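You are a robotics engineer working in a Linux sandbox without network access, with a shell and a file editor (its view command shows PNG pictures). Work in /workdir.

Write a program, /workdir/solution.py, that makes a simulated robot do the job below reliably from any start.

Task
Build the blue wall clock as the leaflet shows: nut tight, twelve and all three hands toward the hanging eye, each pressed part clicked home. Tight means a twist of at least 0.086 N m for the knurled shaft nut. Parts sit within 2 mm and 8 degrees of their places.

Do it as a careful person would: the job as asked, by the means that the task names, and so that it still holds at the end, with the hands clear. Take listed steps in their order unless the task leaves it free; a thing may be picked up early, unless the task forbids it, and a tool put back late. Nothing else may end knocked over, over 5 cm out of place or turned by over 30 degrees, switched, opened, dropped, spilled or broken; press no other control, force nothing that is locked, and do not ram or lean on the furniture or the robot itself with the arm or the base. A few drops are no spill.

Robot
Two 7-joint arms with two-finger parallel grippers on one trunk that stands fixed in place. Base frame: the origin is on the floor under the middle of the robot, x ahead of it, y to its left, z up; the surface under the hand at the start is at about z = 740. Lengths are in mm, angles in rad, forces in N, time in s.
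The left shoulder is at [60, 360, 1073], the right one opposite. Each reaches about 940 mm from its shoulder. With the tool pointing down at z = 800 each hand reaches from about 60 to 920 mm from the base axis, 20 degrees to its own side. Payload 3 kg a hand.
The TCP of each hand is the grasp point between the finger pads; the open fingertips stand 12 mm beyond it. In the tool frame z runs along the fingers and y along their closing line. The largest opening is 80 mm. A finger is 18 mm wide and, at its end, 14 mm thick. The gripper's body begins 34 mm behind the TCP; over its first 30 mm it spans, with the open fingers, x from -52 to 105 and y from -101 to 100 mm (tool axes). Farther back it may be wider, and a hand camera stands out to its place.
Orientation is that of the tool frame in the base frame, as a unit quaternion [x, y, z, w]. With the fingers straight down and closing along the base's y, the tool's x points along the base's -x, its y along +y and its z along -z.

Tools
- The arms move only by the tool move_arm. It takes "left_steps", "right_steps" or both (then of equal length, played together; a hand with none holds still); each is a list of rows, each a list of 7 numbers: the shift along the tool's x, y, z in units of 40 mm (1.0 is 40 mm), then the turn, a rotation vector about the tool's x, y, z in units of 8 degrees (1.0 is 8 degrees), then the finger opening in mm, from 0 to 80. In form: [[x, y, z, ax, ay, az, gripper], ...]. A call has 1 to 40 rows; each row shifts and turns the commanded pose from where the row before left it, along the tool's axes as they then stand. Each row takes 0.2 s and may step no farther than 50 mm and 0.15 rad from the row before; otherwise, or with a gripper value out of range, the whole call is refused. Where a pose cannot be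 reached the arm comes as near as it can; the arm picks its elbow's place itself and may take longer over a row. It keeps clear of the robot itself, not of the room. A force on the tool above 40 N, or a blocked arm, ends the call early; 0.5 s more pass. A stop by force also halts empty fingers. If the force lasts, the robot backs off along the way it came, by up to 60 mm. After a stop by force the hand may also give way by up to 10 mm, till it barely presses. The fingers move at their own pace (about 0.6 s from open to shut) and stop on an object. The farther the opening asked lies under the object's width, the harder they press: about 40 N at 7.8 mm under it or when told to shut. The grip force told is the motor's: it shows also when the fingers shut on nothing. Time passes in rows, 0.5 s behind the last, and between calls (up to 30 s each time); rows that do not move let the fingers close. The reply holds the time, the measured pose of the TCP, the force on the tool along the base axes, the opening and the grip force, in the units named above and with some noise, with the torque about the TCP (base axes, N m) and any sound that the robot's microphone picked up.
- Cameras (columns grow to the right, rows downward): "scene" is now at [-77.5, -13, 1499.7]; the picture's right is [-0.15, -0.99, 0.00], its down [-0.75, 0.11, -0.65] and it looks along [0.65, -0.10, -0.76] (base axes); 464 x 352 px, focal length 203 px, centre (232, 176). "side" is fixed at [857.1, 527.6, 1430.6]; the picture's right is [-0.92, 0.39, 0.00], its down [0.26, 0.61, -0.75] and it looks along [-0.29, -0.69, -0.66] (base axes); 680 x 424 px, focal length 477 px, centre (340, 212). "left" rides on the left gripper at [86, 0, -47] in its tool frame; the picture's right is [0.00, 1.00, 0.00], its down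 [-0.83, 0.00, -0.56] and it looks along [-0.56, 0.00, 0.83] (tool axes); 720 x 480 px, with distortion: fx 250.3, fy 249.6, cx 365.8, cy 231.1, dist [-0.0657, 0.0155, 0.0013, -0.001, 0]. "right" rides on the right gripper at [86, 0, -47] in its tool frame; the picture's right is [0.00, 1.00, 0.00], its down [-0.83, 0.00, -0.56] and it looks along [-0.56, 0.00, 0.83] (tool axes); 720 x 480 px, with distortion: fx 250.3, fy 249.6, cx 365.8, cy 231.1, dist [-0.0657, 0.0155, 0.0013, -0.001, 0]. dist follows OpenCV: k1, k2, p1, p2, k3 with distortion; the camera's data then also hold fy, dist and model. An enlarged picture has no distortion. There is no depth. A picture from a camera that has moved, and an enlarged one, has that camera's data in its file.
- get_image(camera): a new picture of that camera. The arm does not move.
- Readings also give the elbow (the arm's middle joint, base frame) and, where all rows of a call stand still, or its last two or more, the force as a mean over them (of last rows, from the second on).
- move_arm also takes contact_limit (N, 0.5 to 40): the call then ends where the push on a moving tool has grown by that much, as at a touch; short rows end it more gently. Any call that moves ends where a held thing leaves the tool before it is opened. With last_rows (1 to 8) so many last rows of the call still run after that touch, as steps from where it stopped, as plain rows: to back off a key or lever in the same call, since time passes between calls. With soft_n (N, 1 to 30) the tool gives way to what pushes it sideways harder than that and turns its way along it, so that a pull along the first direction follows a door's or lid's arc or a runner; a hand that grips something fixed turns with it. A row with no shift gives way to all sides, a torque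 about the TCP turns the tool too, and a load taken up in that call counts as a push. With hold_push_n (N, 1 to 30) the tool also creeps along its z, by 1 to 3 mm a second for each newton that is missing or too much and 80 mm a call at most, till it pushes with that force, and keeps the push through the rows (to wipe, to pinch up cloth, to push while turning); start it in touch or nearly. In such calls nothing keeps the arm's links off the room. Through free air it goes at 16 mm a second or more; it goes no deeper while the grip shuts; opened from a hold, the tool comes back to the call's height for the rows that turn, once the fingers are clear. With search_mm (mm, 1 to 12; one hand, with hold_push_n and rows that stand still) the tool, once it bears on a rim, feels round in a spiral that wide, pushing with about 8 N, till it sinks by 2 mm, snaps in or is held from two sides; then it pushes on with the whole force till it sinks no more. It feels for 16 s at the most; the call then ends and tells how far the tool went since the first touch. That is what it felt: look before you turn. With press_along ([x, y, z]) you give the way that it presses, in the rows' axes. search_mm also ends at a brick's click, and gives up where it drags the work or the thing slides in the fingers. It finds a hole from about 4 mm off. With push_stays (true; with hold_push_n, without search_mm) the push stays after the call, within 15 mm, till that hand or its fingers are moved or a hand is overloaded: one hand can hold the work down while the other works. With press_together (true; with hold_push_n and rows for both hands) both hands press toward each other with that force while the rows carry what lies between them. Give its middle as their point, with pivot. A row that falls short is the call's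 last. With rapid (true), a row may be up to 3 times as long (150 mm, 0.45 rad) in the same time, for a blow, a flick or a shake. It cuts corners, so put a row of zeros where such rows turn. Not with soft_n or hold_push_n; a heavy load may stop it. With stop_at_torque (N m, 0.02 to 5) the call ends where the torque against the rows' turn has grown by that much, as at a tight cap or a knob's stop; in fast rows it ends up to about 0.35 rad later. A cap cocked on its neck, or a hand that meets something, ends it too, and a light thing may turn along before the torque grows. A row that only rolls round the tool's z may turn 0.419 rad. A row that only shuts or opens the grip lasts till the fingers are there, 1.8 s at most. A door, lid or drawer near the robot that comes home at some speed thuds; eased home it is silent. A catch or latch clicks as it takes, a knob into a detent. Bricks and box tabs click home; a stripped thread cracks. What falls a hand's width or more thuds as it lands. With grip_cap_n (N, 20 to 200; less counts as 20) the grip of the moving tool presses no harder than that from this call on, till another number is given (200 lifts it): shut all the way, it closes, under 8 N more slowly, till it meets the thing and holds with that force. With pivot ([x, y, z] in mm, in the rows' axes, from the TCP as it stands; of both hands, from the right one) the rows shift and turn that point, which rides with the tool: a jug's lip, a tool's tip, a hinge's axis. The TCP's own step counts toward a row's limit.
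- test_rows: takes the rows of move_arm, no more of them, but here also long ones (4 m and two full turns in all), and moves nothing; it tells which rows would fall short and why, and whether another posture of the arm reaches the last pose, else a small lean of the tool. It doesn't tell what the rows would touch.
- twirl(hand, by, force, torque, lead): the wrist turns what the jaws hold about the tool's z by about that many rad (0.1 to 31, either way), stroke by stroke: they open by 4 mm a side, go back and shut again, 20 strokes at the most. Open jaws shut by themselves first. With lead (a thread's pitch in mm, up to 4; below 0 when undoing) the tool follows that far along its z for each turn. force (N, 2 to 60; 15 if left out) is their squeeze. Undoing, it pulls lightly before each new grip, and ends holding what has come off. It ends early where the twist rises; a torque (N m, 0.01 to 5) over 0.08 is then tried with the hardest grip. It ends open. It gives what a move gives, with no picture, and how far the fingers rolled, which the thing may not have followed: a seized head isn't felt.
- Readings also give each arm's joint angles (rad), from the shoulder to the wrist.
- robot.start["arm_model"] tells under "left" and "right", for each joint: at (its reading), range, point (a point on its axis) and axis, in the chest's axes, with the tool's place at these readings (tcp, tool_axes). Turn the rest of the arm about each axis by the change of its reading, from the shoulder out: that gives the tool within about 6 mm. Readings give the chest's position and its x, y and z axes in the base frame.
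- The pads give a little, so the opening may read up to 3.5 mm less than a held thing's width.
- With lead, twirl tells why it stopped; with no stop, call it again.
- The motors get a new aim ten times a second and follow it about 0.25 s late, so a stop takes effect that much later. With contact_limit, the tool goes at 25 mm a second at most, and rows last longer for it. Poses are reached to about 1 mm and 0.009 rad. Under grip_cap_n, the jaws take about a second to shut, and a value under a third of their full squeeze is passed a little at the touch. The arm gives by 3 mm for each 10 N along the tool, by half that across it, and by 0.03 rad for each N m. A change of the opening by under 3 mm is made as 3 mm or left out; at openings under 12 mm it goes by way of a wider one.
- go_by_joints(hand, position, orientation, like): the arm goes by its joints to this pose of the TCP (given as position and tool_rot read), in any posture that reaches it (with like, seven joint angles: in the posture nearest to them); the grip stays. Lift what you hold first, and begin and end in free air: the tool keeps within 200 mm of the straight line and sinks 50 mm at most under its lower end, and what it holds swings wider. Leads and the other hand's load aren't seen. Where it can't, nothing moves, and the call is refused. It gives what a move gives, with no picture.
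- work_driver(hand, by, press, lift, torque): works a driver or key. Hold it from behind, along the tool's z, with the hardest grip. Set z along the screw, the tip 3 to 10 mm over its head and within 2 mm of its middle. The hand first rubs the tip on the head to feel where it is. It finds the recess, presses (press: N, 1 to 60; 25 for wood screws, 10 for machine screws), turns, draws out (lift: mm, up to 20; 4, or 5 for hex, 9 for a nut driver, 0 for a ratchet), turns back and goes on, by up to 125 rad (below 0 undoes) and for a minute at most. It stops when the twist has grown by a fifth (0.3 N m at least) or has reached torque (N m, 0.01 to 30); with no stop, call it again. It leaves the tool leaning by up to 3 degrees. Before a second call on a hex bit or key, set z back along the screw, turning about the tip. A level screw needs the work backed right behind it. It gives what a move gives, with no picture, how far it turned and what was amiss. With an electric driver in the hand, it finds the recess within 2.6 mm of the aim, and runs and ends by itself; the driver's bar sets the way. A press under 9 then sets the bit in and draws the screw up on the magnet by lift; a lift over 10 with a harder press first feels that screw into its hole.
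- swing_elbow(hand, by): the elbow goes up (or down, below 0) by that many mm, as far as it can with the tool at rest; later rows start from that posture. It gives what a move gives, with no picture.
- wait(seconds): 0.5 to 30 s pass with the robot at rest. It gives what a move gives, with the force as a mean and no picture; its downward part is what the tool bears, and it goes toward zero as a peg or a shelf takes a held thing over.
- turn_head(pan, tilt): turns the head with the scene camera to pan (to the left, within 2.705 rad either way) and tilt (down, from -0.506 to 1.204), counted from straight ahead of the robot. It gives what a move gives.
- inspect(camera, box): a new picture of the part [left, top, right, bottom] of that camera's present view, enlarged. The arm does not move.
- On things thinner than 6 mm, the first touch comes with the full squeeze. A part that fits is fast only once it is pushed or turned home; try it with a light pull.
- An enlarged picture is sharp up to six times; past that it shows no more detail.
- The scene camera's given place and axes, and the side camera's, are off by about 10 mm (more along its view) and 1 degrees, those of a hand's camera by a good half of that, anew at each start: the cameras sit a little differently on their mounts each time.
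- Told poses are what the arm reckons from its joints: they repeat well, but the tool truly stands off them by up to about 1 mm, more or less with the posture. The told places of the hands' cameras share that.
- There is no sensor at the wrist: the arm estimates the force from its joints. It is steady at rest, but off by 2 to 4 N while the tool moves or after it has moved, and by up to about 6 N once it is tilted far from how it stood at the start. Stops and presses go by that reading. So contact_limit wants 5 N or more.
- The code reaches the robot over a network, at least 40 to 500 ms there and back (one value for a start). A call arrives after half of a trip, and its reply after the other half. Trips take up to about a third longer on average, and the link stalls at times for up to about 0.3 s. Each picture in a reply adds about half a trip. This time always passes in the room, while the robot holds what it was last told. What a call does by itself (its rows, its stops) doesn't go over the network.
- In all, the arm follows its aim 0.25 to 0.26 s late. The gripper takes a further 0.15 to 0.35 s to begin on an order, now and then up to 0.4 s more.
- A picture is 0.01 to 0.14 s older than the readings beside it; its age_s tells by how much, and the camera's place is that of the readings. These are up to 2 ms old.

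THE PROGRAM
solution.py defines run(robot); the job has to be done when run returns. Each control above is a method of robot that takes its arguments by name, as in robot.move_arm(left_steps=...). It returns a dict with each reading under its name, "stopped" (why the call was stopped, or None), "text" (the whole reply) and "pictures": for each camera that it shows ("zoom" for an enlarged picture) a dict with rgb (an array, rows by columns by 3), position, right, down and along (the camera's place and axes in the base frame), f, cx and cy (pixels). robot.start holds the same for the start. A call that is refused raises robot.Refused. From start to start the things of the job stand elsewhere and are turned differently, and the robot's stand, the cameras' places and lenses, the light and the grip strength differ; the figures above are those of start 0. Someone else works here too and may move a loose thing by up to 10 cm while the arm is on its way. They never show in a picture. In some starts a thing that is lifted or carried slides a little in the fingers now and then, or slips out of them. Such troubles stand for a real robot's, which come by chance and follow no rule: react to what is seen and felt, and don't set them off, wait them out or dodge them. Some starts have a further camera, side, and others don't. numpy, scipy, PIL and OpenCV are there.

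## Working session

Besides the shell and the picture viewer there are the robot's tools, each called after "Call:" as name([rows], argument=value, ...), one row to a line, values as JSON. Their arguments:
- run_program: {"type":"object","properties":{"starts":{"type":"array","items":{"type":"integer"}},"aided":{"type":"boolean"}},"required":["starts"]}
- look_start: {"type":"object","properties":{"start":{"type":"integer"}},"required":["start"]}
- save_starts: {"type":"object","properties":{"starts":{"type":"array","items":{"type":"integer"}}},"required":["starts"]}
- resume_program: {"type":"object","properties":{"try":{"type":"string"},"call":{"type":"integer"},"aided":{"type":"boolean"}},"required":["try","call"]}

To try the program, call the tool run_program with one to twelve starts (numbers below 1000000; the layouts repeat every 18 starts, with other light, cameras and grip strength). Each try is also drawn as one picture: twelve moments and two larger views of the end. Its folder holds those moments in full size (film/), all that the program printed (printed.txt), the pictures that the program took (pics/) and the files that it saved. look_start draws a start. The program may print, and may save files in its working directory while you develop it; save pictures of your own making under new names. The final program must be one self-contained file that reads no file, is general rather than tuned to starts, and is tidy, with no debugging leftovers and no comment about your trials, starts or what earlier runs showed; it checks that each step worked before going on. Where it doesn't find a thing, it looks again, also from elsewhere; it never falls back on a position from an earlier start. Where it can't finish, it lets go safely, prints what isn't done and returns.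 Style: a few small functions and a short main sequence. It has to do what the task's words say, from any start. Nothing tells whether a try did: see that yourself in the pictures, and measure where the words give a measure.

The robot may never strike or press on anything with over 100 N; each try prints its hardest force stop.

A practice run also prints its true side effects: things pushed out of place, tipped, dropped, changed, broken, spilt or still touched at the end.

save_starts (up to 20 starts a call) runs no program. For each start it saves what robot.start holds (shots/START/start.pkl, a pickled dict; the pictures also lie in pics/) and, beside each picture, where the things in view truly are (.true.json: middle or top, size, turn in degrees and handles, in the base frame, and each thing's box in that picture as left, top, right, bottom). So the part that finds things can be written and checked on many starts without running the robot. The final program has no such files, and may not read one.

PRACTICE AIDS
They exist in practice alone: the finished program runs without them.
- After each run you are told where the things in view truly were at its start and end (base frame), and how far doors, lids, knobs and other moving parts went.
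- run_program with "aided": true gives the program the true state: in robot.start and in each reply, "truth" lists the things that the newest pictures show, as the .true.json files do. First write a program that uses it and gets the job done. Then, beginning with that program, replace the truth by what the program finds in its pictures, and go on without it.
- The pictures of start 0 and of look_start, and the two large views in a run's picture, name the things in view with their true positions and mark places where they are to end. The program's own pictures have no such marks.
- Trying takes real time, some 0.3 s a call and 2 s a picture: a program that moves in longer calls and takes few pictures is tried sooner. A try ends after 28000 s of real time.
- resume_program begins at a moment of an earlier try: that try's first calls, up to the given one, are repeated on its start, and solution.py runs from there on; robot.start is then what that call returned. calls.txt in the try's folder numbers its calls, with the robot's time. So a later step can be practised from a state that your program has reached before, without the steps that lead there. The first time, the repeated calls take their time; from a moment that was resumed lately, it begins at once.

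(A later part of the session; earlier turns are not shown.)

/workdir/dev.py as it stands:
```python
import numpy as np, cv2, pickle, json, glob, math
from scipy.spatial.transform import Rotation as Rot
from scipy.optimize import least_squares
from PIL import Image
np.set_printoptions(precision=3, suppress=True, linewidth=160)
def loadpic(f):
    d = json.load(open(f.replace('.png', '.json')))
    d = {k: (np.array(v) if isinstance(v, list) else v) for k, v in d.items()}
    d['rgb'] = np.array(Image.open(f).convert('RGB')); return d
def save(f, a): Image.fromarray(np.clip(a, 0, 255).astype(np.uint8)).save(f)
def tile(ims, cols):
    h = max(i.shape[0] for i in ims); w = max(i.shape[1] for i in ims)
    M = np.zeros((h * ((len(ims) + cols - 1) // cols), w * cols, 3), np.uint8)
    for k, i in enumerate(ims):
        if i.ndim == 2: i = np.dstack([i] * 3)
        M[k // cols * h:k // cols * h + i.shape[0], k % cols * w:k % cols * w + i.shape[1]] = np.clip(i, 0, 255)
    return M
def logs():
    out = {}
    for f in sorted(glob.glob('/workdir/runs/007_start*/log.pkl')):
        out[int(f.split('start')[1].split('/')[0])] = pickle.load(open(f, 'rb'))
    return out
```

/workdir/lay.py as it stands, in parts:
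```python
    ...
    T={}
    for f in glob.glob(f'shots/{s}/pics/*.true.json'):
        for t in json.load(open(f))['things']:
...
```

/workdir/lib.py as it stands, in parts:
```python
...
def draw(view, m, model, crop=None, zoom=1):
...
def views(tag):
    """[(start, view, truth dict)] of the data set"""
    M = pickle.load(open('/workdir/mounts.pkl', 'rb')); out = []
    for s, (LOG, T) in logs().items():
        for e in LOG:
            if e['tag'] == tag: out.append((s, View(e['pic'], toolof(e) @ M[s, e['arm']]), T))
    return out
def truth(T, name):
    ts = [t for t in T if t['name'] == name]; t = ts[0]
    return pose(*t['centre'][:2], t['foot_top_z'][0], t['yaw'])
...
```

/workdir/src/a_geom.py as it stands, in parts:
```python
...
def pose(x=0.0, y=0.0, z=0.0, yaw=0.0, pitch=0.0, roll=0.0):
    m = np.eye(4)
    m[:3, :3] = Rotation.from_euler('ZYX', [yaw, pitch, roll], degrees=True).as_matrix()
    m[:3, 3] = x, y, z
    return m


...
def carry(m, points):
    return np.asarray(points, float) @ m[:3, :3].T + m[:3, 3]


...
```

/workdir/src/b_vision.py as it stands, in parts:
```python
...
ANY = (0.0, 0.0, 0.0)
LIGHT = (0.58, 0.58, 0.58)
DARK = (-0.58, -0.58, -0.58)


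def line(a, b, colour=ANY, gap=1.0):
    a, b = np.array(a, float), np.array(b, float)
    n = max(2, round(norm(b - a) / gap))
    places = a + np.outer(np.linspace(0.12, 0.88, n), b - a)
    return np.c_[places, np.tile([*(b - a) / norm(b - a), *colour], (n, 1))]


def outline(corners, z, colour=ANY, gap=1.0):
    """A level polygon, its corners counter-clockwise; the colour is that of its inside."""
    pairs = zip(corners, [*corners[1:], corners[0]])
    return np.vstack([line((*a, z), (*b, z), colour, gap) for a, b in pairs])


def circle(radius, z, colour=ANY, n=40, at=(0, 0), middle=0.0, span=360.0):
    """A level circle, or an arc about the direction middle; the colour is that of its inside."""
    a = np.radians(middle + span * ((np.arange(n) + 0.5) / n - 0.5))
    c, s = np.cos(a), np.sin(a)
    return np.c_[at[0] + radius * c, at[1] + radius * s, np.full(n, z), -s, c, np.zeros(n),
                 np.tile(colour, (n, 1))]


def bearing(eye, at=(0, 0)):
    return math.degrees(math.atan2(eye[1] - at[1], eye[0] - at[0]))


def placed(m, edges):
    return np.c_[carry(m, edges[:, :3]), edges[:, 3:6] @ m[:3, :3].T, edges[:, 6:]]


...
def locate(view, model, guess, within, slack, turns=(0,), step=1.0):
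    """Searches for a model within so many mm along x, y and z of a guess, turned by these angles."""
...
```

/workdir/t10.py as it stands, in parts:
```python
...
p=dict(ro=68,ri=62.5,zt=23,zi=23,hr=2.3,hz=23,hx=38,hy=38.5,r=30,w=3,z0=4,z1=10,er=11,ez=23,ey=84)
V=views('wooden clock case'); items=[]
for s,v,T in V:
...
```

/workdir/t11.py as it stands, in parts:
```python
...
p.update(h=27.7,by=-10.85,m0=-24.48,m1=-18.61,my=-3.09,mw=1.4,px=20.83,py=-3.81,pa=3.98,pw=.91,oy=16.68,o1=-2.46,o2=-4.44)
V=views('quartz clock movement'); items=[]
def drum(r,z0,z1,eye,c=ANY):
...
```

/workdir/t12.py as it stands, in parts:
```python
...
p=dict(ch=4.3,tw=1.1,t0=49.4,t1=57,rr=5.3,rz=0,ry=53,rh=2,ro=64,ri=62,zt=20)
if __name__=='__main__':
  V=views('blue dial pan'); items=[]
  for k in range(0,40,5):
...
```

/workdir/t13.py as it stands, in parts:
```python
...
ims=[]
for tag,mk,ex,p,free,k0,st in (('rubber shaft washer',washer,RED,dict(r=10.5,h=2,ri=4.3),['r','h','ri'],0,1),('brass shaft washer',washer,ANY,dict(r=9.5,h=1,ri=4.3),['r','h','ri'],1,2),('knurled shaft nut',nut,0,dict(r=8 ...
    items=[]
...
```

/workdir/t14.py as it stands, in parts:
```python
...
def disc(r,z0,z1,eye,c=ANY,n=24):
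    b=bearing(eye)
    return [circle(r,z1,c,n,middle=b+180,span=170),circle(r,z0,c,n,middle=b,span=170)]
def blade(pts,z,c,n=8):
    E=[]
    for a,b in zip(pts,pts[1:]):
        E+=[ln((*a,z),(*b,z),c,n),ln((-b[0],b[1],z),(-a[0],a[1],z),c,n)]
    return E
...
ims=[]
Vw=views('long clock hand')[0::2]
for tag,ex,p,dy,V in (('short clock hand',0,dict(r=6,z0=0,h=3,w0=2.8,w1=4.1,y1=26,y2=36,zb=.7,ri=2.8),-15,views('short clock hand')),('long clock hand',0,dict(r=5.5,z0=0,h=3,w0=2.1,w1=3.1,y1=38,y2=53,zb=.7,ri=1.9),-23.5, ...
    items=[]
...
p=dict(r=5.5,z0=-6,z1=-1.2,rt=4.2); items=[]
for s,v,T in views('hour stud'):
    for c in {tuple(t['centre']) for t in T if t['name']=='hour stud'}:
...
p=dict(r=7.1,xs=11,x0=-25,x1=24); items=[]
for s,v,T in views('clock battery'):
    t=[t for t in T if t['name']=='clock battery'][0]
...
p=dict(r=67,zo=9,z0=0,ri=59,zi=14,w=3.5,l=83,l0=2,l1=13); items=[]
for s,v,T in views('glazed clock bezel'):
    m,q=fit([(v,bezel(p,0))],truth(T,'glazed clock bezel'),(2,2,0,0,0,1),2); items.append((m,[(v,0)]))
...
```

View /tmp/a.png

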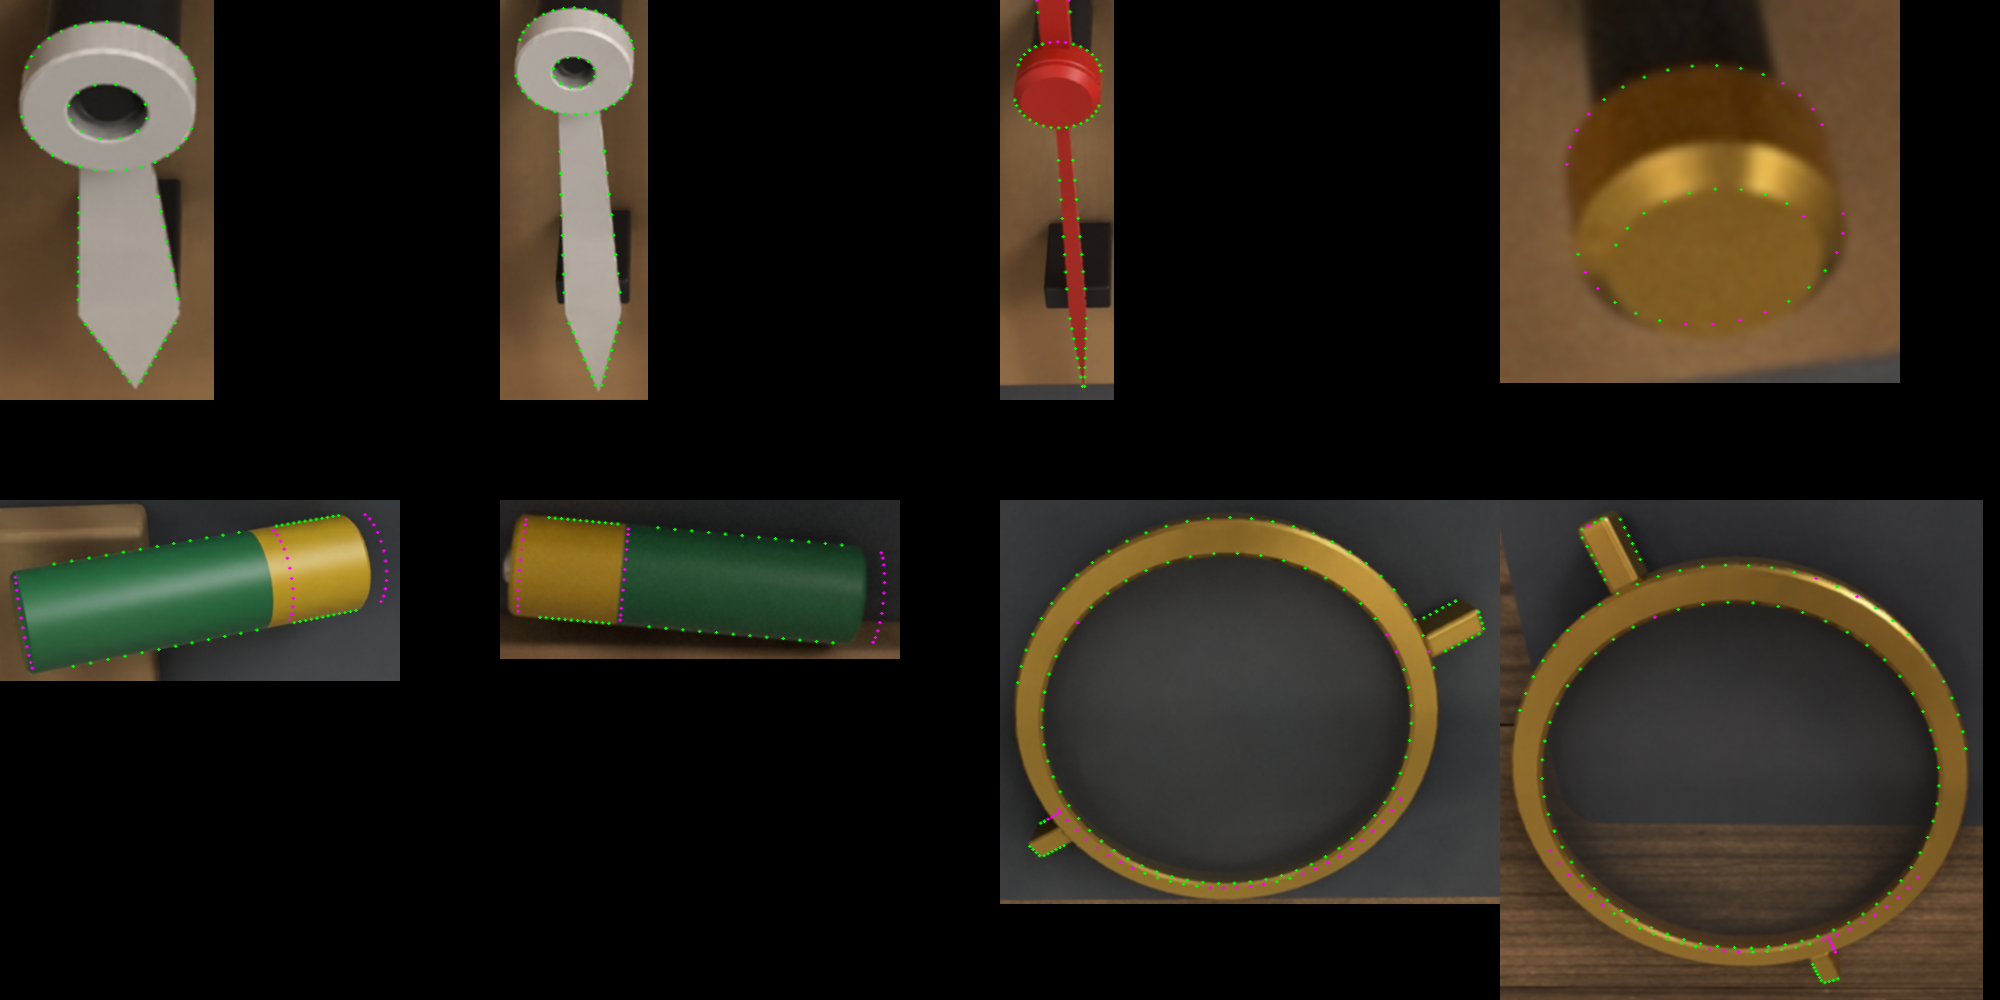

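```bash
cd /workdir && cat > reach.py <<'E'
from lib import *
S={'L':np.array([60,360.]),'R':np.array([60,-360.])}
import matplotlib; matplotlib.use('Agg')
E
python3 -c "import matplotlib" 2>&1; cat > reach.py <<'E'
from lib import *
S={'L':np.array([60,360.]),'R':np.array([60,-360.])}
ims=[]
def things(s):
    T={}
    for f in glob.glob(f'shots/{s}/pics/*.true.json'):
        for t in json.load(open(f))['things']: T[t['name'],tuple(t['centre'])]=t
    return list(T.values())
if __name__=='__main__':
  for s in range(18):
    T=things(s); g=lambda n:[t for t in T if t['name']==n][0]
    P=lambda t,x=0,y=0:carry(pose(*t['centre'],t['yaw']),(x,y,0))[:2]
    case=g('wooden clock case'); c=P(case,0,-13.5)
    d=lambda a,*pts:max(norm(p-S[a]) for p in pts)
    out={}
    for n,dy in (('quartz clock movement',-5),('clock battery',0),('knurled shaft nut',0),('short clock hand',-15),('long clock hand',-23),('sweep hand',-19)):
        out[n.split()[0]]=min((round(d(a,P(g(n),0,dy),c)),a) for a in S)
    st=[P(t) for t in T if t['name']=='hour stud']
    out['stud']=min((round(max(d(a,*st),d(a,*[P(case,x,y-13.5) for x,y in((47,0),(-47,0),(0,47),(0,-47))]))),a) for a in S)
    out['dial']=min((round(d(a,P(g('blue dial pan'),63*math.cos(t),63*math.sin(t)),P(case,63*math.cos(t),63*math.sin(t)-13.5))),a) for a in S for t in np.arange(0,6.28,.1))
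    out['bezel']=min((round(d(a,P(g('glazed clock bezel'),u,0),P(case,v,-13.5))),a) for a in S for u in(75,-75) for v in (75,-75))
    print(s,c.round(),' '.join(f'{k}:{v[0]}{v[1]}'+('!' if v[0]>775 else '') for k,v in out.items()))
    im=np.full((300,480,3),255,np.uint8); Q=lambda p:(int((560-p[1])*.45),int((930-p[0])*.45))
    for a in S: cv2.circle(im,Q(S[a]),int(775*.45),(255,150,150))
    for t in T:
        w,h=t['size'][0]/2,t['size'][1]/2
        if 'case' in t['name']: cv2.circle(im,Q(c),int(68*.45),(120,60,0),2); cv2.circle(im,Q(P(t,0,72)),5,(120,60,0),2)
        elif 'dial pan' in t['name']: cv2.circle(im,Q(P(t)),int(64*.45),(0,0,255),1)
        elif 'bezel' in t['name']: cv2.circle(im,Q(P(t)),int(67*.45),(200,160,0),1); cv2.line(im,Q(P(t,83)),Q(P(t,-83)),(200,160,0))
        else: cv2.polylines(im,[np.array([Q(P(t,x,y)) for x,y in((w,h),(-w,h),(-w,-h),(w,-h))])],True,(0,0,0))
    cv2.putText(im,str(s),(5,20),0,.7,(255,0,0),2); cv2.rectangle(im,(0,0),(479,299),(0,0,0)); ims.append(im)
  save('/tmp/a.png',tile(ims,4))
E
python3 reach.py
```

```text
Traceback (most recent call last):
  File "<string>", line 1, in <module>
    import matplotlib
ModuleNotFoundError: No module named 'matplotlib'
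0 [737. -12.] quartz:761R clock:761R knurled:761R short:761R long:761R sweep:761R stud:796R! dial:710L bezel:712R
1 [631.   8.] quartz:670L clock:670L knurled:670L short:670L long:674L sweep:679R stud:708L dial:607L bezel:650R
2 [687. 211.] quartz:645L clock:645L knurled:645L short:645L long:645L sweep:645L stud:691L dial:655L bezel:704L
3 [558.   9.] quartz:609L clock:609L knurled:609L short:619R long:619R sweep:619R stud:650L dial:546L bezel:573R
4 [633.  -3.] quartz:675R clock:675R knurled:675R short:675R long:675R sweep:675R stud:716R dial:615L bezel:642R
5 [716. 135.] quartz:693L clock:693L knurled:693L short:693L long:693L sweep:712L stud:738L dial:630L bezel:779R!
6 [730.  86.] quartz:724L clock:724L knurled:724L short:724L long:724L sweep:724L stud:761L dial:662L bezel:774L
7 [583.  45.] quartz:610L clock:610L knurled:610L short:610L long:642L sweep:662R stud:655L dial:547L bezel:604R
8 [679. 128.] quartz:661L clock:661L knurled:661L short:661L long:661L sweep:661L stud:707L dial:598L bezel:753L
9 [688.  27.] quartz:710L clock:710L knurled:710L short:710L long:710L sweep:710L stud:749L dial:647L bezel:711R
10 [786.  24.] quartz:799L! clock:799L! knurled:799L! short:799L! long:799L! sweep:809L! stud:843L! dial:736L bezel:787R!
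11 [752.  63.] quartz:753L clock:753L knurled:753L short:753L long:770L sweep:811R! stud:795L! dial:690L bezel:772L
12 [594.  97.] quartz:595L clock:595L knurled:595L short:595L long:606L sweep:655L stud:632L dial:532L bezel:615L
13 [736. 118.] quartz:718L clock:718L knurled:718L short:718L long:718L sweep:718L stud:764L dial:655L bezel:778R!
14 [713. 145.] quartz:687L clock:687L knurled:687L short:687L long:687L sweep:696L stud:729L dial:624L bezel:774L
15 [626. -44.] quartz:648R clock:695L knurled:648R short:648R long:648R sweep:648R stud:690R dial:632L bezel:662R
16 [576. 167.] quartz:551L clock:551L knurled:551L short:551L long:594L sweep:640L stud:595L dial:518L bezel:620L
17 [728. 108.] quartz:714L clock:714L knurled:714L short:714L long:714L sweep:723L stud:757L dial:651L bezel:776R!
```

View /tmp/a.png

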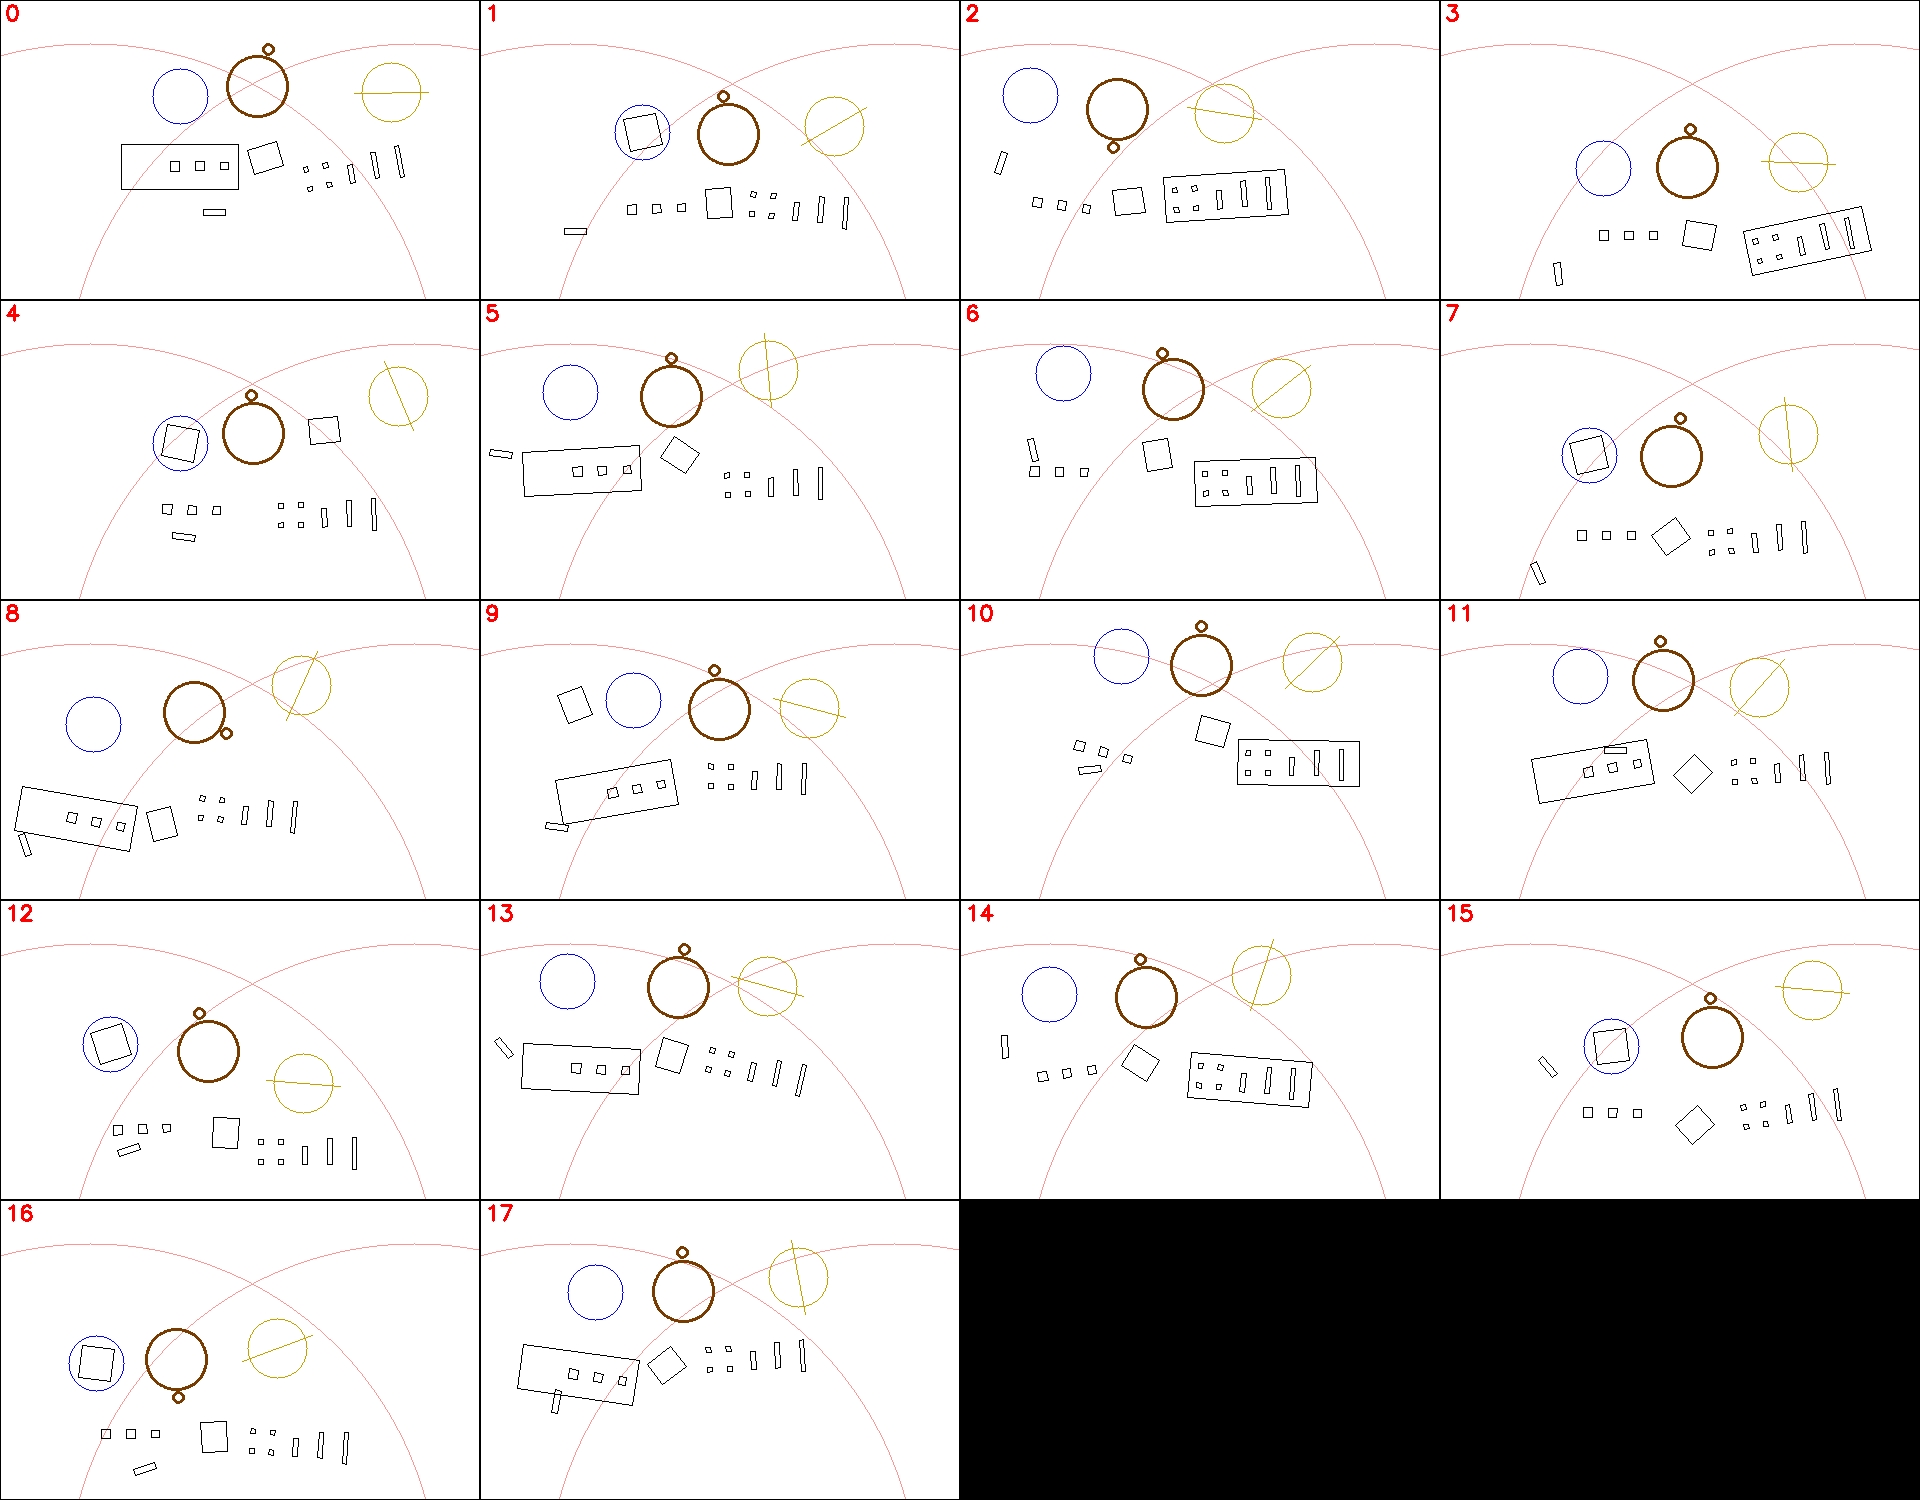

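```bash
cd /workdir
python3 - <<'E'
import re
s=open('/workdir/src/b_vision.py').read()
s=s.replace('''DARK = (-0.58, -0.58, -0.58)
''','''DARK = (-0.58, -0.58, -0.58)
PALE = (0.2, 0.5, 0.85)
RED = (0.75, -0.45, -0.45)
GREEN = (-0.7, 0.7, 0.0)
GOLD = (0.7, 0.45, -0.55)
''')
s=s.replace('''def placed(m, edges):''','''def disc(radius, bottom, top, eye, colour, n=16):
    """The outline of an upright cylinder as seen from the eye."""
    return np.vstack([circle(radius, top, colour, n, middle=bearing(eye) + 180, span=165),
                      circle(radius, bottom, colour, n, middle=bearing(eye), span=165)])


def mirrored(edges):
    """The edges and their image across the y axis."""
    return np.vstack([edges, edges * [-1, 1, 1, 1, -1, -1, 1, 1, 1]])


def placed(m, edges):''')
open('/workdir/src/b_vision.py','w').write(s)
E
cat > src/c_models.py <<'E'


# ---------------------------------------------------------------- the things' shapes

def fingers(opening):
    """The edges of both fingers, in the tool's frame."""
    one = placed(pose(y=opening / 2), np.vstack([
        line((8.95, 9.43, -6), (8.75, 9.5, 9.6), DARK), line((9.2, 14.18, -6), (8.7, 14.3, 9.6), LIGHT, 2),
        line((6.9, 9, 10.83), (5.85, 0.5, 11.38), DARK), line((-8.7, 8.03, -6.37), (9, 8.03, -6.37), DARK, 1.2),
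        line((-8.7, 0, -5.86), (-8.7, 8, -6.06), DARK), line((8.3, 23.58, -18), (9.8, 15.18, -6), DARK, 2)]))
    return lambda eye: np.vstack([one, one * [1, -1, 1, -1, 1, -1, 1, 1, 1]])


def block(left, right, front, back, bottom, top, eye, colour, gap):
    """The outline of an upright box: the foot of each side that faces the eye, else its top."""
    corners = [(left, front), (right, front), (right, back), (left, back), (left, front)]
    faces = eye[1] < front, eye[0] > right, eye[1] > back, eye[0] < left
    return np.vstack([line((*a, bottom if seen else top), (*b, bottom if seen else top), colour, gap)
                      for a, b, seen in zip(corners, corners[1:], faces)])


def behind_wall(edges, eye, radius, top):
    """Leaves out the edges that a round wall hides."""
    share = ((top - edges[:, 2:3]) / (eye[2] - edges[:, 2:3])).clip(0, 1)
    return edges[norm(edges[:, :2] + share * (eye[:2] - edges[:, :2]), axis=1) < radius - 0.5]


def case_outside(eye):
    return np.vstack([circle(67.9, 23, ANY, 30, middle=bearing(eye) + 180, span=200),
                      circle(10.9, 21.5, GOLD, 20, (0, 85.5), 90, 240)])


def case_edges(eye):
    ribs = [(-31.6, -28.6, -27, 27), (28.6, 31.6, -27, 27), (-27, 27, -31.6, -28.6), (-27, -9, 28.6, 31.6),
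            (9, 27, 28.6, 31.6)]
    inside = np.vstack([mirrored(circle(2.13, 22, DARK, 8, (38.1, 38.15))),
                        *(block(*rib, 5.7, 11.9, eye, LIGHT, 5) for rib in ribs)])
    return np.vstack([case_outside(eye), circle(62.2, 23, DARK, 40), behind_wall(inside, eye, 62.2, 23)])


def movement_edges(eye):
    arm = [(3.98, 0.91), (0.91, 0.91), (0.91, 3.98)]
    plus = [(20.83 + x * c - y * s, -3.81 + x * s + y * c) for c, s in ((1, 0), (0, 1), (-1, 0), (0, -1))
            for x, y in arm]
    return np.vstack([
        outline(plus, 17.5, LIGHT), outline([(-24.48, -4.49), (-18.61, -4.49), (-18.61, -1.69), (-24.48, -1.69)], 17.5, LIGHT, 0.7),
        line((-7, 16.68, 17.5), (-1, 16.68, 17.5), LIGHT), line((1, 16.68, 17.5), (7, 16.68, 17.5), LIGHT),
        line((-2.46, 20, 17.5), (-2.46, 26, 17.5), LIGHT), line((-4.44, 24, 17.5), (-4.44, 20, 17.5), LIGHT),
        circle(4, 17.5, GOLD, 10, middle=bearing(eye), span=160),
        outline([(-27.8, -10.85), (27.8, -10.85), (27.8, 27.8), (-27.8, 27.8)], 17.5, ANY, 6)])


def battery_edges(eye):
    """Its x axis runs toward the yellow plus end."""
    near = math.atan2(eye[2], eye[1])
    half = math.acos(min(1.0, 7.1 / math.hypot(eye[1], eye[2])))
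    side = lambda x, a: (x, 7.1 * math.cos(near + a), 7.1 * math.sin(near + a))
    ring = lambda x, colour, seen=True: placed(pose(x, yaw=90, roll=90), circle(
        7.0, 0, colour, 10, middle=math.degrees(near) + (0 if seen else 180), span=120))
    flanks = [line(side(b, -half), side(a, -half), colour, 2) for a, b, colour in ((-24, 11, GREEN), (11, 24, GOLD))]
    flanks += [line(side(a, half), side(b, half), colour, 2) for a, b, colour in ((-24, 11, GREEN), (11, 24, GOLD))]
    return np.vstack([*flanks, ring(11, (0.9, 0.4, -0.1)), ring(-25, ANY, eye[0] > -25), ring(24.3, ANY, eye[0] < 24.3)])


def rubber_edges(eye):
    return np.vstack([disc(11, 0, 1.7, eye, RED), circle(4.55, 1.7, tuple(-np.array(RED)), 10, middle=bearing(eye), span=140)])


def brass_edges(eye):
    return np.vstack([disc(9.95, 0, 0.6, eye, ANY), circle(4.6, 0.6, ANY, 10, middle=bearing(eye), span=140)])


def nut_edges(eye):
    return np.vstack([circle(8.6, 5.5, ANY, 16, middle=bearing(eye) + 180, span=150), circle(4.3, 5.5, ANY, 20)])


def dial_edges(eye):
    """Its origin lies in the face."""
    tick = outline([(-1.08, 49.33), (1.08, 49.33), (1.08, 57.13), (-1.08, 57.13)], 0, LIGHT, 2)
    ring = np.vstack([circle(5.15, 0, LIGHT, 8, (0, 51.08), -90, 220), circle(1.8, 0, DARK, 6, (0, 51.08))])
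    marks = [placed(pose(yaw=30 * hour), tick if hour % 3 else ring) for hour in range(12)]
    for x, y in ((18.7, 32), (-2.8, 37), (-21.5, 32.3), (-15.7, 32.3), (-35, 18.7)):
        marks += [line((x + 0.8, y - 2.5, 0), (x + 0.8, y + 2.5, 0), LIGHT, 1.2),
                  line((x - 0.8, y + 1.5, 0), (x - 0.8, y - 2.5, 0), LIGHT, 1.2)]
    return np.vstack([behind_wall(np.vstack(marks), eye, 63.7, 20.25), circle(62.1, 20.25, DARK, 24),
                      circle(63.7, 20.25, ANY, 12, middle=bearing(eye) + 180, span=160)])


def stud_edges(eye):
    """Its origin lies in its top."""
    near = bearing(eye)
    return np.vstack([circle(5.45, -5.8, ANY, 12, middle=near, span=160), circle(4.25, 0, ANY, 10, middle=near, span=140),
                      circle(5.45, -1.5, ANY, 16, middle=near + 180, span=180)])


def hand_edges(radius, height, bore, blade, colour):
    """A hand with its hub's foot at the origin; blade is the right half of its outline."""
    half = np.vstack([line((*a, 0.8), (*b, 0.8), colour, 3) for a, b in zip(blade, blade[1:])])
    hole = circle(bore, height, ANY, 12 if bore else 0)
    return lambda eye: np.vstack([disc(radius, 0, height, eye, colour), hole, mirrored(half)])


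short_edges = hand_edges(6.05, 2.75, 2.8, [(2.82, 9), (4.08, 25.1), (0, 35.1)], PALE)
long_edges = hand_edges(5.34, 2.8, 1.92, [(2.08, 9), (3.14, 37.5), (0, 52.6)], PALE)
sweep_edges = hand_edges(4.35, 3.5, 0, [(0.74, 9), (1.14, 38.2), (0, 56.8)], RED)


def bezel_edges(eye):
    lugs = np.vstack([block(a, b, -3.5, 3.5, 1.5, 13.8, eye, GOLD, 2) for a, b in ((-82.7, -68), (68, 82.7))])
    lugs = behind = lugs[np.abs(lugs[:, 0]) > 69]
    return np.vstack([circle(67.3, 9, GOLD, 24, middle=bearing(eye) + 180, span=160), lugs,
                      circle(67.3, 7, GOLD, 24, middle=bearing(eye), span=160),
                      circle(59.46, 13, tuple(-np.array(GOLD)), 48)])
E
cat > t15.py <<'E'
from lib import *
ims=[]
for tag,mk,off,z,k0,st in (('wooden clock case',case_edges,-13.5,0,0,1),('quartz clock movement',movement_edges,-5,0,0,2),('blue dial pan',dial_edges,0,8,0,5),('glazed clock bezel',bezel_edges,0,0,0,1),('clock battery',battery_edges,0,0,0,1),('knurled shaft nut',nut_edges,0,0,0,1),('brass shaft washer',brass_edges,0,0,1,2),('hour stud',stud_edges,0,11,0,1)):
    print(tag,end=': ')
    for k,(s,v,T) in enumerate(views(tag)[k0::st]):
        g=truth(T,tag)@pose(y=off,z=z); t=[t for t in T if t['name']==tag][0]
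        if 'battery' in tag: m,q=max((locate(v,mk,pose(*t['centre'],t['yaw'],sg*t['tilt']),(3,3,0),(2,2,1,0,0,2),step=1) for sg in(1,-1)),key=lambda f:f[1]); g=pose(*t['centre'],t['yaw'])
        else: m,q=locate(v,mk,g,(3,3,0),(2,2,1,0,0,2),step=1)
        print((m[:3,3]-g[:3,3]).round(1),round(q,2),end=' ')
        if k==3: ims.append(draw(v,m,mk,15,480))
    print()
save('/tmp/a.png',tile(ims,4))
E
python3 t15.py
```

```text
wooden clock case: [ 0.  -0.8  0.6] 0.86 [-0.3  1.   0.6] 0.91 [ 1.2  2.  -0.3] 0.89 [0.6 0.  0.5] 0.83 [-0.2  1.  -0.6] 0.89 [ 0.9 -0.3 -0.2] 0.91 [ 0.4  1.1 -0.3] 0.91 [ 0.5 -1.1 -0.3] 0.89 
quartz clock movement: [ 0.5 -0.4  0.4] 0.84 [ 0.5  1.  -0.5] 0.85 [ 1.5  2.2 -0.1] 0.89 [ 0.7  0.1 -0.1] 0.92 [-0.1 -0.3 -0.5] 0.78 [ 0.6 -0.1  0. ] 0.82 [ 0.7  0.6 -0.6] 0.8 [-0.1 -1.2  0.5] 0.82 
blue dial pan: [-0.2  0.   0.3] 1.0 [0.6 0.4 0.5] 1.0 [0.2 1.5 0.1] 1.0 [ 0.4 -0.5 -0.4] 1.0 [ 0.4 -0.4 -0. ] 1.0 [ 0.4 -0.4  0.1] 1.0 [-0.1 -0.4 -0.4] 1.0 [ 0.4 -1.  -0.4] 1.0 
glazed clock bezel: [-0.1 -0.1  0.2] 0.63 [-0.5  0.2 -0.3] 0.64 [ 0.6 -0.3  0.3] 0.54 [-0.7  0.4  0.4] 0.58 [ 0.2 -0.2  0.6] 0.53 [-0.8  0.2  0.4] 0.64 [-0.3 -0.3 -0.3] 0.65 [-0.4 -0.3 -0.4] 0.55 
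clock battery: [ 0.9  0.1 -0.1] 0.87 [ 0.  -0.2 -0.5] 0.87 [ 0.4  0.6 -0.5] 0.81 [-3.  -0.8  0.5] 0.63 [ 1.2  0.2 -0.9] 0.86 [ 1.3  0.5 -0.4] 0.86 [0.2 0.9 0. ] 0.18 [ 0.2 -0.8 -0.7] 0.78 
knurled shaft nut: [-0.8 -0.5  1.7] 0.97 [-0.4  0.7  1.3] 0.97 [-0.5  1.   1.1] 1.0 [-1.   1.   1.3] 0.97 [-1.3  0.2  1.1] 0.97 [-0.1 -0.4  1.4] 0.97 [-0.8  0.7  1.2] 1.0 [-1.3 -0.9  1.2] 0.97 
brass shaft washer: [1.3 0.1 0.3] 0.95 [ 1.3  0.3 -0.4] 0.83 [ 1.9  1.  -0.4] 0.93 [0.9 0.9 0.1] 0.95 [ 0.9 -0.6 -0.3] 0.86 [ 1.6  0.1 -0.2] 0.93 [ 1.2  1.  -0.1] 0.93 [ 1.6 -0.2  0.1] 0.95 
hour stud: [-1.  -0.4  1.2] 0.97 [-1.  -0.8  0.6] 0.92 [-0.3 -0.4  0.8] 0.97 [-1.7  0.   1. ] 0.92 [-0.3 -0.2  0.6] 0.87 [-0.6  0.6  1.2] 1.0 [ 0.  -0.3  0.6] 0.95 [-1.  -1.1  1. ] 0.89 
```

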